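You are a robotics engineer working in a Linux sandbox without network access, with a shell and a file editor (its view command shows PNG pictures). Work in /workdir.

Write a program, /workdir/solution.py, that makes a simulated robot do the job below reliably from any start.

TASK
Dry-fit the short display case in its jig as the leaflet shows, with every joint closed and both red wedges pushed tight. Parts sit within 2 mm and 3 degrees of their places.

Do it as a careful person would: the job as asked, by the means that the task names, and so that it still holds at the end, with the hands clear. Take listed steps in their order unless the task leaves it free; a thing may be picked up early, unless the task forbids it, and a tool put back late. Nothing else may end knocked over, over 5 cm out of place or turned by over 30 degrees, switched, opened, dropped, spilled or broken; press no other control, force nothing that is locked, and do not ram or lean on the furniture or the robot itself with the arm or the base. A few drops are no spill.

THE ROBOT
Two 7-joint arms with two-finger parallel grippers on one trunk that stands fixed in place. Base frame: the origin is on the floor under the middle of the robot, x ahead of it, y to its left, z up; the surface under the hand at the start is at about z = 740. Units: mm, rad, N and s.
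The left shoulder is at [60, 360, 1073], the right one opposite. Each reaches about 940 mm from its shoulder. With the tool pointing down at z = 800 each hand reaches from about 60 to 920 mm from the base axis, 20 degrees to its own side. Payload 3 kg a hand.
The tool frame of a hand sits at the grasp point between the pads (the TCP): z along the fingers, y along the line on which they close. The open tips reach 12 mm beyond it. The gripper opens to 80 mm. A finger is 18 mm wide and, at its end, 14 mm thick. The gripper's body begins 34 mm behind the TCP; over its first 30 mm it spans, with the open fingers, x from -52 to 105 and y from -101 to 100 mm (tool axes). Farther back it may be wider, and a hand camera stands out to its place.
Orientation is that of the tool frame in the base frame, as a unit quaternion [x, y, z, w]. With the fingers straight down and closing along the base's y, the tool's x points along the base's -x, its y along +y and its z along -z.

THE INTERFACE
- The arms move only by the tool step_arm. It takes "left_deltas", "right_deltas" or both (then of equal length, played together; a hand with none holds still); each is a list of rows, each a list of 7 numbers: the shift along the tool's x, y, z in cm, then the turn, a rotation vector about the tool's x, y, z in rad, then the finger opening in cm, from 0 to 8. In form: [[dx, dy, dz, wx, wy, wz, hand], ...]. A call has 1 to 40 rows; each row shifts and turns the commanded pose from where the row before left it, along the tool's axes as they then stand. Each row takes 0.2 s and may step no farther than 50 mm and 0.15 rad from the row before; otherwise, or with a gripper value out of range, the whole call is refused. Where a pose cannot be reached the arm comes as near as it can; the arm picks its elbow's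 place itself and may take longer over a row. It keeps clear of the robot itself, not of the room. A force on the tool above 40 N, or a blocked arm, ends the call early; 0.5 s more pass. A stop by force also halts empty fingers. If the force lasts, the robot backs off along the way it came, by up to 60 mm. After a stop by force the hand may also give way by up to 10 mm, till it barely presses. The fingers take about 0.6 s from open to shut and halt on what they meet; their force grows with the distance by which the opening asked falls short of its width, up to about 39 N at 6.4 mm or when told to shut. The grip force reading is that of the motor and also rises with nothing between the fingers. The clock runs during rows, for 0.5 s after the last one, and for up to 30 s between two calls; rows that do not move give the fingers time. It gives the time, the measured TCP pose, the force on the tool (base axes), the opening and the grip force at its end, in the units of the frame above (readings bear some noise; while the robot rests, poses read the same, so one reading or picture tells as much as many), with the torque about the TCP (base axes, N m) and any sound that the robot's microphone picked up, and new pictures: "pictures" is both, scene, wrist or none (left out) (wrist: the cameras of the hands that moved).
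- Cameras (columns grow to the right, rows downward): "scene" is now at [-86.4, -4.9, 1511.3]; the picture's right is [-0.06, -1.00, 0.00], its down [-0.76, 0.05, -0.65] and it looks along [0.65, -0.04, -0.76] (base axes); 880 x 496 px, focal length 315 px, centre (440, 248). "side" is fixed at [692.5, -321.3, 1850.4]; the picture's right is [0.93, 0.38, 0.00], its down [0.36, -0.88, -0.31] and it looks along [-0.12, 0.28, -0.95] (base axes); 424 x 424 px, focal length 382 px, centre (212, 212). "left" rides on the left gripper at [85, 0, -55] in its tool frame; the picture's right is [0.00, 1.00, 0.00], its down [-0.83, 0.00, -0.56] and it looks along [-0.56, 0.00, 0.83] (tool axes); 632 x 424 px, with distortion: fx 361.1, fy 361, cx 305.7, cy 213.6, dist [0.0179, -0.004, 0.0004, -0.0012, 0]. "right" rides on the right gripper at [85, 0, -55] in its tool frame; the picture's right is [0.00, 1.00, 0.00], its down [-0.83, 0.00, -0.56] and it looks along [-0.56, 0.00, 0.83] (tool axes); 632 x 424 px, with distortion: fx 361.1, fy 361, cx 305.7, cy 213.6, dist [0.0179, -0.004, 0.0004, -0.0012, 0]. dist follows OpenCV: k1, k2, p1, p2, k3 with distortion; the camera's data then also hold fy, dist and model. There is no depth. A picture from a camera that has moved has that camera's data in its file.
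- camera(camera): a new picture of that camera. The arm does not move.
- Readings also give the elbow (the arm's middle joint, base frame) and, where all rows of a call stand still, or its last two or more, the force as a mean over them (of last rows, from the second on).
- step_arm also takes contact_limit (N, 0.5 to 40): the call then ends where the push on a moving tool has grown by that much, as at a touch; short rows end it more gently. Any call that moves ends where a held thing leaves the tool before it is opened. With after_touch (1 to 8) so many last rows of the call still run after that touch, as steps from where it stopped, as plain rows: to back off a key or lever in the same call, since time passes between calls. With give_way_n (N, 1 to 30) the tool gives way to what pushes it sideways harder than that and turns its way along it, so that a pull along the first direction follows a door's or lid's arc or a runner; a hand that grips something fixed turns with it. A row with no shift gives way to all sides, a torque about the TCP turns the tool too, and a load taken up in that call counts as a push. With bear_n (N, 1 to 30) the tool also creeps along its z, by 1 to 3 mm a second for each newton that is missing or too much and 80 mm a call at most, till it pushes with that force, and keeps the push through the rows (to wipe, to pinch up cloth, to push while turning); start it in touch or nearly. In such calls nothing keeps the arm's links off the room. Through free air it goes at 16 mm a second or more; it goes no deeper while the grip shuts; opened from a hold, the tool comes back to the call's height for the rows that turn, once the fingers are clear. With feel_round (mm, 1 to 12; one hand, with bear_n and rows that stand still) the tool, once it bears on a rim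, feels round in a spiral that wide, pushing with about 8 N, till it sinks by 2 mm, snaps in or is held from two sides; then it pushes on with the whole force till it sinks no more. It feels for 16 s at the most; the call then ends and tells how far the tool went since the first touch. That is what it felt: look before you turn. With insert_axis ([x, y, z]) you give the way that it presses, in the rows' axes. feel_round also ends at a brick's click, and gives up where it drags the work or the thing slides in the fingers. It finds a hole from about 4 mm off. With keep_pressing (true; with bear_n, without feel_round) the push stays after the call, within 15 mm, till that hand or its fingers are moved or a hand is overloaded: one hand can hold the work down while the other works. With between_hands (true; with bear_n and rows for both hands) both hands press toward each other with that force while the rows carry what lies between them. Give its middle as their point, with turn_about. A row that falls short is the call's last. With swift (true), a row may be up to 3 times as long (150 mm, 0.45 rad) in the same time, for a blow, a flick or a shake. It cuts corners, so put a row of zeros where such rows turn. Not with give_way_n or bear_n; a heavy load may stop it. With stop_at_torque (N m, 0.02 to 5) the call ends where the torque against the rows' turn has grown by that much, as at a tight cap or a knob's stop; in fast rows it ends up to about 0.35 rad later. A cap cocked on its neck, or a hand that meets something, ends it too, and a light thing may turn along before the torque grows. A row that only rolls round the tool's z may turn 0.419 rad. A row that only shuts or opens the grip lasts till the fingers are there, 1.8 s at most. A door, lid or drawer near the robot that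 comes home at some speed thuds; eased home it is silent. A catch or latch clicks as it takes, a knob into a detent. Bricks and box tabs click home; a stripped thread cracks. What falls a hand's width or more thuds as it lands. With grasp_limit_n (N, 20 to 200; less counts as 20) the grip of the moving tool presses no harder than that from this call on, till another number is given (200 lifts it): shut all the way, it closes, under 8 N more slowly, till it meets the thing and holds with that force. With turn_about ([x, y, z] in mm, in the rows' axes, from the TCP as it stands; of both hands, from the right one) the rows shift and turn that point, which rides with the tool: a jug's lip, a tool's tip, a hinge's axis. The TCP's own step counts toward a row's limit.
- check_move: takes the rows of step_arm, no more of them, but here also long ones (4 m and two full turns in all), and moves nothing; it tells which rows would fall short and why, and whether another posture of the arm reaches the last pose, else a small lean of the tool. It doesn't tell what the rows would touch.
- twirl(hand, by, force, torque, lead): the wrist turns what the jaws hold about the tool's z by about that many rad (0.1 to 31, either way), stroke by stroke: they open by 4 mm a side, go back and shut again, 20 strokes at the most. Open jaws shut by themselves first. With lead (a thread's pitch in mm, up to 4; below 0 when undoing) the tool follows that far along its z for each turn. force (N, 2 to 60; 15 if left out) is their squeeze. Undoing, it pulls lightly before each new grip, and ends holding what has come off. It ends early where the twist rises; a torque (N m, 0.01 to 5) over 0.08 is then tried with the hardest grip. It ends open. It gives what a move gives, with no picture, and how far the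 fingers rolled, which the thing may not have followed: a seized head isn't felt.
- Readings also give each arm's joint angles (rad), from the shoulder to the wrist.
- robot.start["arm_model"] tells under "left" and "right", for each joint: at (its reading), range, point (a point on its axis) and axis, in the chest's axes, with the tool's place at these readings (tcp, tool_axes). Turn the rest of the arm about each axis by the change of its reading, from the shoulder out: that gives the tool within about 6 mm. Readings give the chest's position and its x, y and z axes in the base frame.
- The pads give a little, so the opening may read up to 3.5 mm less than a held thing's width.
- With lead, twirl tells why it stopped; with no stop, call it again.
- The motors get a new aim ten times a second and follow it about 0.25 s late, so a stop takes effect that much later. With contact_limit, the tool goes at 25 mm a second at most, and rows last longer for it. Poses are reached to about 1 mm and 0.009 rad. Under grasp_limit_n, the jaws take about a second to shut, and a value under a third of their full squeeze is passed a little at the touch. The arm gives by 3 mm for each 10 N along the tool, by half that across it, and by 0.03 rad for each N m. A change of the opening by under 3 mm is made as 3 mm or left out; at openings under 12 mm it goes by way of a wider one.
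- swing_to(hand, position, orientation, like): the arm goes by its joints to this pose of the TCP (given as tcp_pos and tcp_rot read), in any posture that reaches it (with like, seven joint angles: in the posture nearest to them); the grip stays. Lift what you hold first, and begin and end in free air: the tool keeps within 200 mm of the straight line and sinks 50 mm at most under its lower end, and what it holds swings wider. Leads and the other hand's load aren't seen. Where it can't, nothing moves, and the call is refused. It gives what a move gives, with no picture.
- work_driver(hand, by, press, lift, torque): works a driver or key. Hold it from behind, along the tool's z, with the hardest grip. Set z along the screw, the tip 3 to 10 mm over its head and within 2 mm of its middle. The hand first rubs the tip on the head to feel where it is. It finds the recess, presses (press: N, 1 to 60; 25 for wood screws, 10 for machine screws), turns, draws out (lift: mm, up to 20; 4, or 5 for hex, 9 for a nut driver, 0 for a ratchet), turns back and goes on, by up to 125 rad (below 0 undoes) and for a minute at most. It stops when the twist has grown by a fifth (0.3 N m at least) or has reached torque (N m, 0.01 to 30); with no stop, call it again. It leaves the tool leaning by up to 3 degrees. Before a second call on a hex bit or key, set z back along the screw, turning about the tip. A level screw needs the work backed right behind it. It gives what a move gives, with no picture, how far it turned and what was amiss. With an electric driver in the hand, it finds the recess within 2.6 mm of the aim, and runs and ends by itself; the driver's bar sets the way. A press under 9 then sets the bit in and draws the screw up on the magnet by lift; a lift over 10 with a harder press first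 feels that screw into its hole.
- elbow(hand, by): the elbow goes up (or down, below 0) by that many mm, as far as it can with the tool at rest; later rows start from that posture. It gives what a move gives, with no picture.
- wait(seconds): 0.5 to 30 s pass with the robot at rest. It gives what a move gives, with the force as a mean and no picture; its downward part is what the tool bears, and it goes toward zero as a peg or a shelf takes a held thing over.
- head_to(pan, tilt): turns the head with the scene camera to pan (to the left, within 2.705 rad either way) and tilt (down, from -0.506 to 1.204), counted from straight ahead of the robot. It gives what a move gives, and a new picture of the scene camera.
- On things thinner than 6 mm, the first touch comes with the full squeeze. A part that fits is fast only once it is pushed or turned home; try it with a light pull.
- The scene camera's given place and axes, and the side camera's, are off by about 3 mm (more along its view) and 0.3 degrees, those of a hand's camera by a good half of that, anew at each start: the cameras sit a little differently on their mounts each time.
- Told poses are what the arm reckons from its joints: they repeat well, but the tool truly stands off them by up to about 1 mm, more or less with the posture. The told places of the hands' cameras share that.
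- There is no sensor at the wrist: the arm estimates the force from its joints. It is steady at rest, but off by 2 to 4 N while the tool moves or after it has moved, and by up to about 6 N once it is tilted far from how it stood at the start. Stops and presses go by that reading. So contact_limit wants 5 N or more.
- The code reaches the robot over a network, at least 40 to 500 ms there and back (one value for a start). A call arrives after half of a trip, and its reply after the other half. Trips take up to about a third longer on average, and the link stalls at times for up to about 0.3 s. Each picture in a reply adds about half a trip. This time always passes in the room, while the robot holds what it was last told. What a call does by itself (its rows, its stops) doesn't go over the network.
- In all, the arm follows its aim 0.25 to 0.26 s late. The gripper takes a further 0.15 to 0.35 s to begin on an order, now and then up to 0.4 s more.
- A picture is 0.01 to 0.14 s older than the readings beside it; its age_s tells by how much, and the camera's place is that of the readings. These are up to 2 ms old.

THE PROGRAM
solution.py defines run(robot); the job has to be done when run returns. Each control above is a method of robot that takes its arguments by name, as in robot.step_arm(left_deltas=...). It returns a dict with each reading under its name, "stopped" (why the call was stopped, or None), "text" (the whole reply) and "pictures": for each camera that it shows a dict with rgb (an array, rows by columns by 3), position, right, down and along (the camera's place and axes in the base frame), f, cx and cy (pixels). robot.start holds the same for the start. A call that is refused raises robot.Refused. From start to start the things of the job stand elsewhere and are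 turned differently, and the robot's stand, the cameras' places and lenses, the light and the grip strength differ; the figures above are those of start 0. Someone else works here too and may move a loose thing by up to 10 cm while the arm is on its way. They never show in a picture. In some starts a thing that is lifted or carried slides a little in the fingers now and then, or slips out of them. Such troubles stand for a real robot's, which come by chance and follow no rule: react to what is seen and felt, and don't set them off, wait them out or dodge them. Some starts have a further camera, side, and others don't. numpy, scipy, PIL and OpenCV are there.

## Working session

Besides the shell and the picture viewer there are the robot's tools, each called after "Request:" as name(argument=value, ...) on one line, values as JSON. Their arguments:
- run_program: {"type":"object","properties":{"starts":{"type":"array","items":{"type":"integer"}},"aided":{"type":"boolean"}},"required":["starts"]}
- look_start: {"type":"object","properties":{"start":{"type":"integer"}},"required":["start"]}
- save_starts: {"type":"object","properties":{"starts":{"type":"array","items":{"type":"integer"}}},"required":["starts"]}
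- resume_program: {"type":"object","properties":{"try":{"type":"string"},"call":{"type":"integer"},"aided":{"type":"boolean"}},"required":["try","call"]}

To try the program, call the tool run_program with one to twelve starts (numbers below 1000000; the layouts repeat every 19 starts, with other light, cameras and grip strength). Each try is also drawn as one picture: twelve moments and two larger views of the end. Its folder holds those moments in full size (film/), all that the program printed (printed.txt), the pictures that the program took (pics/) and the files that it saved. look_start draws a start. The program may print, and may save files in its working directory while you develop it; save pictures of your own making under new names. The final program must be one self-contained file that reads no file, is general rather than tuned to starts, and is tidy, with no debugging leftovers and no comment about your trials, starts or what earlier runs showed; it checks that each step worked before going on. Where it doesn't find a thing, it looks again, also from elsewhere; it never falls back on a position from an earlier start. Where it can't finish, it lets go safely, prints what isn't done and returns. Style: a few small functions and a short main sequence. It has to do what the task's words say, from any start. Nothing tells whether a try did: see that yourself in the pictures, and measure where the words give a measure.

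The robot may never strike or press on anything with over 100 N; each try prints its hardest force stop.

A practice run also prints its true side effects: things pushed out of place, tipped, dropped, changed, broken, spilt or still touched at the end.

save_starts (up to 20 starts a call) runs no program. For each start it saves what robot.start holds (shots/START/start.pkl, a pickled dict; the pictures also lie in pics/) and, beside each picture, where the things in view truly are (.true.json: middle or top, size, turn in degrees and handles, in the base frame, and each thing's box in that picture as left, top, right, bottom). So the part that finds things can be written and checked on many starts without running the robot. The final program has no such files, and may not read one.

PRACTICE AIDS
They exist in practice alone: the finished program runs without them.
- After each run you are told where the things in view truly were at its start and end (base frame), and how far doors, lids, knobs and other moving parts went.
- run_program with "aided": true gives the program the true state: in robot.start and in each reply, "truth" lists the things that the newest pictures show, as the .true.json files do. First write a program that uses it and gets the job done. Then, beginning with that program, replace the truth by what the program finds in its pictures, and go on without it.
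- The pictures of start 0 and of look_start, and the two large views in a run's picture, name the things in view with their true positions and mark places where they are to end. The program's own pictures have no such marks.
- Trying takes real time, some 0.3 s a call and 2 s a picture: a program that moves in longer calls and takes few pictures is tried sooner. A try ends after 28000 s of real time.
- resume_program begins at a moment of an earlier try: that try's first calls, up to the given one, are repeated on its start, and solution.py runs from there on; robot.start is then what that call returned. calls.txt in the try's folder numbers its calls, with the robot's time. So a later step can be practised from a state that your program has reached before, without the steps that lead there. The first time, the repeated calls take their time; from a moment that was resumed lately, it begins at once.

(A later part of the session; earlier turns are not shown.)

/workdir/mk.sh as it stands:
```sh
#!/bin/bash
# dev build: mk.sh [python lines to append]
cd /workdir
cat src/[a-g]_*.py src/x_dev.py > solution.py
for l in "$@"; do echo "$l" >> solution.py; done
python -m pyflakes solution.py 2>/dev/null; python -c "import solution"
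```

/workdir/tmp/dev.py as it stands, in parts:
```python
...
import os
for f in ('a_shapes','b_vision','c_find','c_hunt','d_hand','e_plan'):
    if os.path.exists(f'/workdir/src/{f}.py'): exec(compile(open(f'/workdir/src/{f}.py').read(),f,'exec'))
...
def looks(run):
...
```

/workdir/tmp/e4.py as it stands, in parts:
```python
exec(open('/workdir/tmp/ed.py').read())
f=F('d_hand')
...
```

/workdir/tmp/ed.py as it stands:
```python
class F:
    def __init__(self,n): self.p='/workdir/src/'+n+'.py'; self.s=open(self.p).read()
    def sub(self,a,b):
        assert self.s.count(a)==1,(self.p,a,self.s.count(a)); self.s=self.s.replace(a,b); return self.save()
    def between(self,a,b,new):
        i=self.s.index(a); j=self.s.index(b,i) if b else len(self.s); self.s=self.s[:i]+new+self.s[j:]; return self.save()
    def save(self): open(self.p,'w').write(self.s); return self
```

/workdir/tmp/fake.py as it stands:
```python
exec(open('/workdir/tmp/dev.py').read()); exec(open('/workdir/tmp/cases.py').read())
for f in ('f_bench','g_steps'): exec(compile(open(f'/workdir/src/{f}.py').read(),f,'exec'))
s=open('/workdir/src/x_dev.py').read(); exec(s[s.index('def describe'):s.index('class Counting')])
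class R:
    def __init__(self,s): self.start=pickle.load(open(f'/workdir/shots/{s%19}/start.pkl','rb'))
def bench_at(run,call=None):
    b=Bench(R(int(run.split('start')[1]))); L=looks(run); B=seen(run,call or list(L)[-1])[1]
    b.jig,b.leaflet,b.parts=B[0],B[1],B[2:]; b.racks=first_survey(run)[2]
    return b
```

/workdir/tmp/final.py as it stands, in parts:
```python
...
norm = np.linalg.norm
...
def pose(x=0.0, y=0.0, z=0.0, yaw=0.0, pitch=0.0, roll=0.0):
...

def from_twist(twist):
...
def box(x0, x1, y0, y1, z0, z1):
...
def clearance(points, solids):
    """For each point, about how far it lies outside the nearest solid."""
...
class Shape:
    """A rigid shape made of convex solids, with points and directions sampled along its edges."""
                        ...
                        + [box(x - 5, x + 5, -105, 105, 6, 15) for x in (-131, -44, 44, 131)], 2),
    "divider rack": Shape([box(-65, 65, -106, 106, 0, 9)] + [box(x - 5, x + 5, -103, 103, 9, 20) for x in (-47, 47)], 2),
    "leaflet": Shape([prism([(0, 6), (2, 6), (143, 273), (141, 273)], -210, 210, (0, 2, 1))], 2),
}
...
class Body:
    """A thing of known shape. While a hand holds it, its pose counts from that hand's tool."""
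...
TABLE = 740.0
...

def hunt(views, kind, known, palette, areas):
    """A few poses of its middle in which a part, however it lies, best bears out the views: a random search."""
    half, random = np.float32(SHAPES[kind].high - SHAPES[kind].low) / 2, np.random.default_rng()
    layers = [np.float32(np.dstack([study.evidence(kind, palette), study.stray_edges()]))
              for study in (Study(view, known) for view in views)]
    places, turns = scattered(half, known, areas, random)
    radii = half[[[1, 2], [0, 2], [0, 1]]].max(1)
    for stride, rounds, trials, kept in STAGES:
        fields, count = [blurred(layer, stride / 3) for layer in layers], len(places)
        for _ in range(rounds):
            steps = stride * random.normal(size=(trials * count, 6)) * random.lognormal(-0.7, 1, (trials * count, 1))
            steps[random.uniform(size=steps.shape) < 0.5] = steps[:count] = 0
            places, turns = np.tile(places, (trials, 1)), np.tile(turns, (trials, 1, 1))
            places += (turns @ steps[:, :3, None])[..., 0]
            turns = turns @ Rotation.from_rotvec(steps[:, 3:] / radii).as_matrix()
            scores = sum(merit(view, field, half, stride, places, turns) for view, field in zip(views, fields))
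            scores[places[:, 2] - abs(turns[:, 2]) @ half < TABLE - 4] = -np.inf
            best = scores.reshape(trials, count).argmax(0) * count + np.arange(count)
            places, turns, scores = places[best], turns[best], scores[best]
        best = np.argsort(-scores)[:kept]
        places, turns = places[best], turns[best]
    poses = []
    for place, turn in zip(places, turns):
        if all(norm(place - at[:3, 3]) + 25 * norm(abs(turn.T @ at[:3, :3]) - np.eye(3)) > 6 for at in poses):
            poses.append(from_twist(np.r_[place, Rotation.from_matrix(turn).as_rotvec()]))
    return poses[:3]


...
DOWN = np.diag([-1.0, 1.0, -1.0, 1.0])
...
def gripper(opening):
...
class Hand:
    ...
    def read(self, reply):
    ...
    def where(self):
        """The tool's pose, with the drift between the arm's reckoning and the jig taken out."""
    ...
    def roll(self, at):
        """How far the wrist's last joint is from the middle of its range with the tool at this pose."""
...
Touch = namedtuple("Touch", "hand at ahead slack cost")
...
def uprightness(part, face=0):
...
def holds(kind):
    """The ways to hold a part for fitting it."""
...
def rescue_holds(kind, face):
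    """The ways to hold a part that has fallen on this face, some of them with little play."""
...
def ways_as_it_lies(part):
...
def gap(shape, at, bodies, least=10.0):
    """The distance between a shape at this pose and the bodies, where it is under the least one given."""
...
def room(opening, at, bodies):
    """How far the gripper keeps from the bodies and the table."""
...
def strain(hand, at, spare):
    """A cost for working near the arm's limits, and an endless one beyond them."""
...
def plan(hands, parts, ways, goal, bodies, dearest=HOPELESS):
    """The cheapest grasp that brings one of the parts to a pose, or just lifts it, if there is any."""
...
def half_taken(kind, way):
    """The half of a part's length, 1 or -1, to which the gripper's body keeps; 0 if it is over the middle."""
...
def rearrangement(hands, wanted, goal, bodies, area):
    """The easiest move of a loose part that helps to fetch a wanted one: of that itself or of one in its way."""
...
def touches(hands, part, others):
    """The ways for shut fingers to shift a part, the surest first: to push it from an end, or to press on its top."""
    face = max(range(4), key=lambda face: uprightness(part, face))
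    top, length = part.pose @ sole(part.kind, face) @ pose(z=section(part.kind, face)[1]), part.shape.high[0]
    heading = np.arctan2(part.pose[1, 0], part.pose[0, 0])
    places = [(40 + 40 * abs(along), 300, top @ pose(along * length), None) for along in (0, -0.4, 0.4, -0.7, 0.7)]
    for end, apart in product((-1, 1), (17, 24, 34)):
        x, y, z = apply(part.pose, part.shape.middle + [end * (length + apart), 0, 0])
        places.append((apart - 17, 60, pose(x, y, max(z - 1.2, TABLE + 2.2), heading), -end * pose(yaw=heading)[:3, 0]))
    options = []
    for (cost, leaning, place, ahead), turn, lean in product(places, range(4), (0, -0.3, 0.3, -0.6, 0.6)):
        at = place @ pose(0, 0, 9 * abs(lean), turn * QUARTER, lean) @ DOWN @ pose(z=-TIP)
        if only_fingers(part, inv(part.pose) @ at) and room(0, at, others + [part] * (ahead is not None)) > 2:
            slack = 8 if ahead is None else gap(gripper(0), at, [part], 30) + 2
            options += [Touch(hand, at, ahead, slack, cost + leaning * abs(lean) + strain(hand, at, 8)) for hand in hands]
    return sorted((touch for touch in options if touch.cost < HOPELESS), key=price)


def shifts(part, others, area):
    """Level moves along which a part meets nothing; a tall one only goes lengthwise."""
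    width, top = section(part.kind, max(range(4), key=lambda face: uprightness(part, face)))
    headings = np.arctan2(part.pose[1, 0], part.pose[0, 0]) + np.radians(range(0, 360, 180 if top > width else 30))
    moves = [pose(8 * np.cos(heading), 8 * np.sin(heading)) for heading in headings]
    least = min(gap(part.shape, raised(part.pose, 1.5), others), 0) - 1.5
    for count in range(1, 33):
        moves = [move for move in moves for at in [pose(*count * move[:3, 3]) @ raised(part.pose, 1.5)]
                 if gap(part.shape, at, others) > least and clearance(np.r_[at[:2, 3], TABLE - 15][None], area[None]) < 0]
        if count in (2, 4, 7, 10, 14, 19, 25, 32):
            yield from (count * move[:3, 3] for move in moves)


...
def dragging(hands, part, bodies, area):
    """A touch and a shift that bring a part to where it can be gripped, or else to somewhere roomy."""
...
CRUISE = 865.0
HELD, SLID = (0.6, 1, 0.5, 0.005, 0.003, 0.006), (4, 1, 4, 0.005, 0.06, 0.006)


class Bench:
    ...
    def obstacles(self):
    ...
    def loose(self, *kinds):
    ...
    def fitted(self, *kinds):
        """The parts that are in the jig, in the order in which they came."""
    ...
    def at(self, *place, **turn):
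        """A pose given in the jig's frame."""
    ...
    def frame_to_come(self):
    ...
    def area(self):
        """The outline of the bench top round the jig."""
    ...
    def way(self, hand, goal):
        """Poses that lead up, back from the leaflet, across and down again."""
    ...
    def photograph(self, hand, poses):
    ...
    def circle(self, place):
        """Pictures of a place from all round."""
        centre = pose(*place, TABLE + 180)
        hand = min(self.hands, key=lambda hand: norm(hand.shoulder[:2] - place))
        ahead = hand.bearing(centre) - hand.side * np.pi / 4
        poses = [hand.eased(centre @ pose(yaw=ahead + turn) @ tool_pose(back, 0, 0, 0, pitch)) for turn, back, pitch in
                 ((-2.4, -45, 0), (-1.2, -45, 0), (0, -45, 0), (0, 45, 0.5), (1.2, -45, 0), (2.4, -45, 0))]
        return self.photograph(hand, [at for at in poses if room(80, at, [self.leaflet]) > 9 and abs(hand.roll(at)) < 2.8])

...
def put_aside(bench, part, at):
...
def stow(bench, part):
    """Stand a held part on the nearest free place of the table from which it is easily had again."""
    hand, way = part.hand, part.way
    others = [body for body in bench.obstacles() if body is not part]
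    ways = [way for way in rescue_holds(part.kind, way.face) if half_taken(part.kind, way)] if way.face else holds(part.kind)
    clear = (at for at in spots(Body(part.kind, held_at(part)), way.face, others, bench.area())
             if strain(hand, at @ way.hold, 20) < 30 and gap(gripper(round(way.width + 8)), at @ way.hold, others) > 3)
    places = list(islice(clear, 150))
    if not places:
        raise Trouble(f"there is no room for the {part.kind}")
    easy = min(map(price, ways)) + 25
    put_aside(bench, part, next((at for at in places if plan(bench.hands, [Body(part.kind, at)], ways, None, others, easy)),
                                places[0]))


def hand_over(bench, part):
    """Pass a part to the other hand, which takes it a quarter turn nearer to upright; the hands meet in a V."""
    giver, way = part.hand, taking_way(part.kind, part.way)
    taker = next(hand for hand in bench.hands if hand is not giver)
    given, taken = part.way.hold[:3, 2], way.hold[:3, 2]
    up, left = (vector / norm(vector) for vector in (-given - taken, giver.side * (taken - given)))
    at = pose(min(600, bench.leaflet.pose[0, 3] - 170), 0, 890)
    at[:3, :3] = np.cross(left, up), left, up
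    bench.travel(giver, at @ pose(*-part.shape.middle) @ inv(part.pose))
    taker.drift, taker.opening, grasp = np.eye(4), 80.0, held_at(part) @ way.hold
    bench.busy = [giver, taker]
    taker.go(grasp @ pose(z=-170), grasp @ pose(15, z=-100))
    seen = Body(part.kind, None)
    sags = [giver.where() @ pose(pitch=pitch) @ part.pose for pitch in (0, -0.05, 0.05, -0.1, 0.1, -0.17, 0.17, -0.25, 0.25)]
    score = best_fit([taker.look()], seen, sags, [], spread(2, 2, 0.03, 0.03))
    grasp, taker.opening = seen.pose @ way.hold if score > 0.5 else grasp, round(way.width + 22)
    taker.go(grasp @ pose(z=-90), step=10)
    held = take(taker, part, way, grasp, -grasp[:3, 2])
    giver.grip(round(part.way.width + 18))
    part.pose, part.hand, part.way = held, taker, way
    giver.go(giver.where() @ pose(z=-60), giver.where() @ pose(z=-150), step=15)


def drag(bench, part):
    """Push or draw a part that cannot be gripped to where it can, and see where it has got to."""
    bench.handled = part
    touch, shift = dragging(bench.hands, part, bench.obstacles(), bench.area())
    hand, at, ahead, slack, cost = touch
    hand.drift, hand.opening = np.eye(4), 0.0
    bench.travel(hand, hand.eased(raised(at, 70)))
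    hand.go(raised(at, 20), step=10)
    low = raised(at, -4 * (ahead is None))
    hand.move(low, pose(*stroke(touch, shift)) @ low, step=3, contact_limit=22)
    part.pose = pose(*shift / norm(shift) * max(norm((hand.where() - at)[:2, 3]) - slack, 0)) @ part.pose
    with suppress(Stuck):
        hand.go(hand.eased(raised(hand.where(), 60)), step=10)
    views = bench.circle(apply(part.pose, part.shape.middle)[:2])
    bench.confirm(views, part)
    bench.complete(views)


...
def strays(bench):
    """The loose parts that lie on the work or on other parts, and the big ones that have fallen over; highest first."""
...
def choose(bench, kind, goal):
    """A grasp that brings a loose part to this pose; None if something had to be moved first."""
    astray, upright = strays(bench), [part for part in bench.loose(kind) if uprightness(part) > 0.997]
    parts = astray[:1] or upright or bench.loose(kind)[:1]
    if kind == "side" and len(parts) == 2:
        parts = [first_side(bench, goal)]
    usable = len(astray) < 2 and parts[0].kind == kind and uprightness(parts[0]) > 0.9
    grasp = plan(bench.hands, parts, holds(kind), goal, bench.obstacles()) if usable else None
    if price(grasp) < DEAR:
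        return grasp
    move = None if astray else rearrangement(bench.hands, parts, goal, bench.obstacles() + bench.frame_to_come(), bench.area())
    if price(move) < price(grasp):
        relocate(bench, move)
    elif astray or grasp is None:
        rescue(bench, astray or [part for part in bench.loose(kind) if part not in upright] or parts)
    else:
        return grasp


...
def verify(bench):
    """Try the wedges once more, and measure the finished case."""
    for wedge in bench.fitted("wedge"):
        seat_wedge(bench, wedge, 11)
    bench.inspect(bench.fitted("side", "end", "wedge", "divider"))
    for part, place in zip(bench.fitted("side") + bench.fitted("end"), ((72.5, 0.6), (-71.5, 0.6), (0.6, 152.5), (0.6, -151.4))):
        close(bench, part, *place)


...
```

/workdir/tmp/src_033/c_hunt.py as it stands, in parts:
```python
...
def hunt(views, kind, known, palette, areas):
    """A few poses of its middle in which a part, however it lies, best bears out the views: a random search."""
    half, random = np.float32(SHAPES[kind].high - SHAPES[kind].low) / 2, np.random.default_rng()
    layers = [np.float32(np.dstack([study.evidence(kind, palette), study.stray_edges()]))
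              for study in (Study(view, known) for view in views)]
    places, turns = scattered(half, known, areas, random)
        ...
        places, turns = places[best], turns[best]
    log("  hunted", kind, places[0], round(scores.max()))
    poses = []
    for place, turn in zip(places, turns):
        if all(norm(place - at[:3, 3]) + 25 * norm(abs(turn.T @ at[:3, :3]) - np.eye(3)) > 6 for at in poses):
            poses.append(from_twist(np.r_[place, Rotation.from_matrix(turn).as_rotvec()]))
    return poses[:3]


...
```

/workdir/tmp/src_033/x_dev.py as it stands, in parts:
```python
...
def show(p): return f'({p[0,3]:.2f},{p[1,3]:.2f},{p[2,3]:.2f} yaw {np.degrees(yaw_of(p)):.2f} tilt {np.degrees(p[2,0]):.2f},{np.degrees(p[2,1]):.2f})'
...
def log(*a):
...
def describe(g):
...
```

```bash
cd /workdir; python - <<'E'
exec(open('tmp/ed.py').read())
f=F('a_shapes')
f.sub('''Shape([box(-65, 65, -106, 106, 0, 9)] + [box(x - 5, x + 5, -103, 103, 9, 20) for x in (-47, 47)], 2),''','''Shape([box(-65, 65, -106, 106, 0, 9)]
                          + [box(x - 5, x + 5, -103, 103, 9, 20) for x in (-47, 47)], 2),''')
f=F('e_plan')
f.sub('''            slack = 8 if ahead is None else gap(gripper(0), at, [part], 30) + 2
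            options += [Touch(hand, at, ahead, slack, cost + leaning * abs(lean) + strain(hand, at, 8)) for hand in hands]
''','''            slack, cost = 8 if ahead is None else gap(gripper(0), at, [part], 30) + 2, cost + leaning * abs(lean)
            options += [Touch(hand, at, ahead, slack, cost + strain(hand, at, 8)) for hand in hands]
''')
f.sub('''                 if gap(part.shape, at, others) > least and clearance(np.r_[at[:2, 3], TABLE - 15][None], area[None]) < 0]''','''                 if gap(part.shape, at, others) > least
                 and clearance(np.r_[at[:2, 3], TABLE - 15][None], area[None]) < 0]''')
f=F('f_bench')
f.sub('''        return self.photograph(hand, [at for at in poses if room(80, at, [self.leaflet]) > 9 and abs(hand.roll(at)) < 2.8])''','''        possible = [at for at in poses if room(80, at, [self.leaflet]) > 9 and abs(hand.roll(at)) < 2.8]
        return self.photograph(hand, possible)''')
f.sub('''    ways = [way for way in rescue_holds(part.kind, way.face) if half_taken(part.kind, way)] if way.face else holds(part.kind)
''','''    ways = ([again for again in rescue_holds(part.kind, way.face) if half_taken(part.kind, again)] if way.face
            else holds(part.kind))
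''')
f.sub('''    put_aside(bench, part, next((at for at in places if plan(bench.hands, [Body(part.kind, at)], ways, None, others, easy)),
                                places[0]))
''','''    handy = (at for at in places if plan(bench.hands, [Body(part.kind, at)], ways, None, others, easy))
    put_aside(bench, part, next(handy, places[0]))
''')
f.sub('''    sags = [giver.where() @ pose(pitch=pitch) @ part.pose for pitch in (0, -0.05, 0.05, -0.1, 0.1, -0.17, 0.17, -0.25, 0.25)]
''','''    sags = [giver.where() @ pose(pitch=pitch) @ part.pose for pitch in SAGS]
''')
f.sub('''0.005, 0.06, 0.006)
''','''0.005, 0.06, 0.006)
SAGS = 0, -0.05, 0.05, -0.1, 0.1, -0.17, 0.17, -0.25, 0.25
''')
f.sub('''    move = None if astray else rearrangement(bench.hands, parts, goal, bench.obstacles() + bench.frame_to_come(), bench.area())
''','''    bodies = bench.obstacles() + bench.frame_to_come()
    move = None if astray else rearrangement(bench.hands, parts, goal, bodies, bench.area())
''')
f.sub('''    hand, at, ahead, slack, cost = touch
    log("drag", part.kind, hand.name, ahead is None, round(cost),''','''    hand, at, ahead, slack, _ = touch
    log("drag", part.kind, hand.name, ahead is None, round(touch.cost), round(slack),''')
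f=F('g_steps')
f.sub('''    for part, place in zip(bench.fitted("side") + bench.fitted("end"), ((72.5, 0.6), (-71.5, 0.6), (0.6, 152.5), (0.6, -151.4))):
''','''    places = (72.5, 0.6), (-71.5, 0.6), (0.6, 152.5), (0.6, -151.4)
    for part, place in zip(bench.fitted("side") + bench.fitted("end"), places):
''')
f=F('c_hunt')
f.sub('''def hunt(views, kind, known, palette, areas):''','''def distinct(places, turns):
    """The poses that these places and turns of a box give, without those that are much like an earlier one."""
    poses = []
    for place, turn in zip(places, turns):
        if all(norm(place - at[:3, 3]) + 25 * norm(abs(turn.T @ at[:3, :3]) - np.eye(3)) > 6 for at in poses):
            poses.append(from_twist(np.r_[place, Rotation.from_matrix(turn).as_rotvec()]))
    return poses


def hunt(views, kind, known, palette, areas):''')
f.sub('''round(scores.max()))
    poses = []
    for place, turn in zip(places, turns):
        if all(norm(place - at[:3, 3]) + 25 * norm(abs(turn.T @ at[:3, :3]) - np.eye(3)) > 6 for at in poses):
            poses.append(from_twist(np.r_[place, Rotation.from_matrix(turn).as_rotvec()]))
    return poses[:3]
''','''round(scores.max()))
    return distinct(places, turns)[:3]
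''')
E
python tidy.py tmp/final.py; python tmp/t35.py 2>&1 | head -3; cat > tmp/t36.py <<'E'
exec(open('/workdir/tmp/fake.py').read())
for run,call in [('033_start73',645),('033_start73',700),('033_start73',355)]:
    L=looks(run); b=bench_at(run,min(c for c in L if c>=call))
    print(len(b.loose()),[ (p.kind) for p in strays(b)])
    for part in b.loose():
        if part.hand or uprightness(part)>.997: continue
        t=time.time(); g=plan(b.hands,[part],ways_as_it_lies(part),None,b.obstacles()); t1=time.time()-t
        print(run,part.kind,show(part.pose),part in strays(b),g and describe(g),round(t1,1),flush=True)
        if g: continue
        t=time.time()
        try:
            T,s=dragging(b.hands,part,b.obstacles(),b.area()); print('   ',T.hand.name,'press' if T.ahead is None else 'push',round(T.cost),round(T.slack),show(T.at@DOWN),s,round(time.time()-t,1))
        except Trouble as e: print('   ',e,round(time.time()-t,1))
E
python tmp/t36.py
```

```text
long push 26
unused def run
1888 lines
033_start78 divider (632.29,-35.02,788.10 yaw 93.40 tilt 17.47,-54.57) True divider left 30 (f1 x71 z15 p0 t0 o50 yaw -177) 1.6
   room 2.8041935932880335 (569.45,-57.55,821.84 yaw -177.46 tilt 17.47,0.28)
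033_start78 divider (632.01,-34.77,787.95 yaw 93.63 tilt 17.35,-54.60) True divider left 30 (f1 x71 z15 p0 t0 o50 yaw -178) 1.1
7 []
033_start73 divider (497.78,-173.80,763.57 yaw -14.29 tilt 0.00,-57.30) False None 9.4
    left push 0 9 (418.66,-133.68,774.87 yaw -13.93 tilt 0.00,0.00) [15.53 -3.85  0.  ] 6.2
7 []
033_start73 divider (466.28,-165.51,763.57 yaw -80.52 tilt 0.00,-57.30) False divider left 22 (f1 x-56 z14 p0 t0 o50 yaw -14) 0.6
12 ['board']
033_start73 board (618.69,373.19,746.48 yaw 2.30 tilt -0.29,-13.68) True None 1.4
    left push 18 5 (532.10,374.18,763.04 yaw -87.78 tilt 16.93,0.00) [111.92   4.35   0.  ] 17.0
```

```bash
cd /workdir; cp -r src tmp/src_035; ./mk.sh "DROPS=dict(side=.2,end=.2,board=.25,wedge=.2,divider=.3); DECAY=.45; TRIES=5"; tail -2 solution.py
```

```text
Bench.__init__ = init
DROPS=dict(side=.2,end=.2,board=.25,wedge=.2,divider=.3); DECAY=.45; TRIES=5
```

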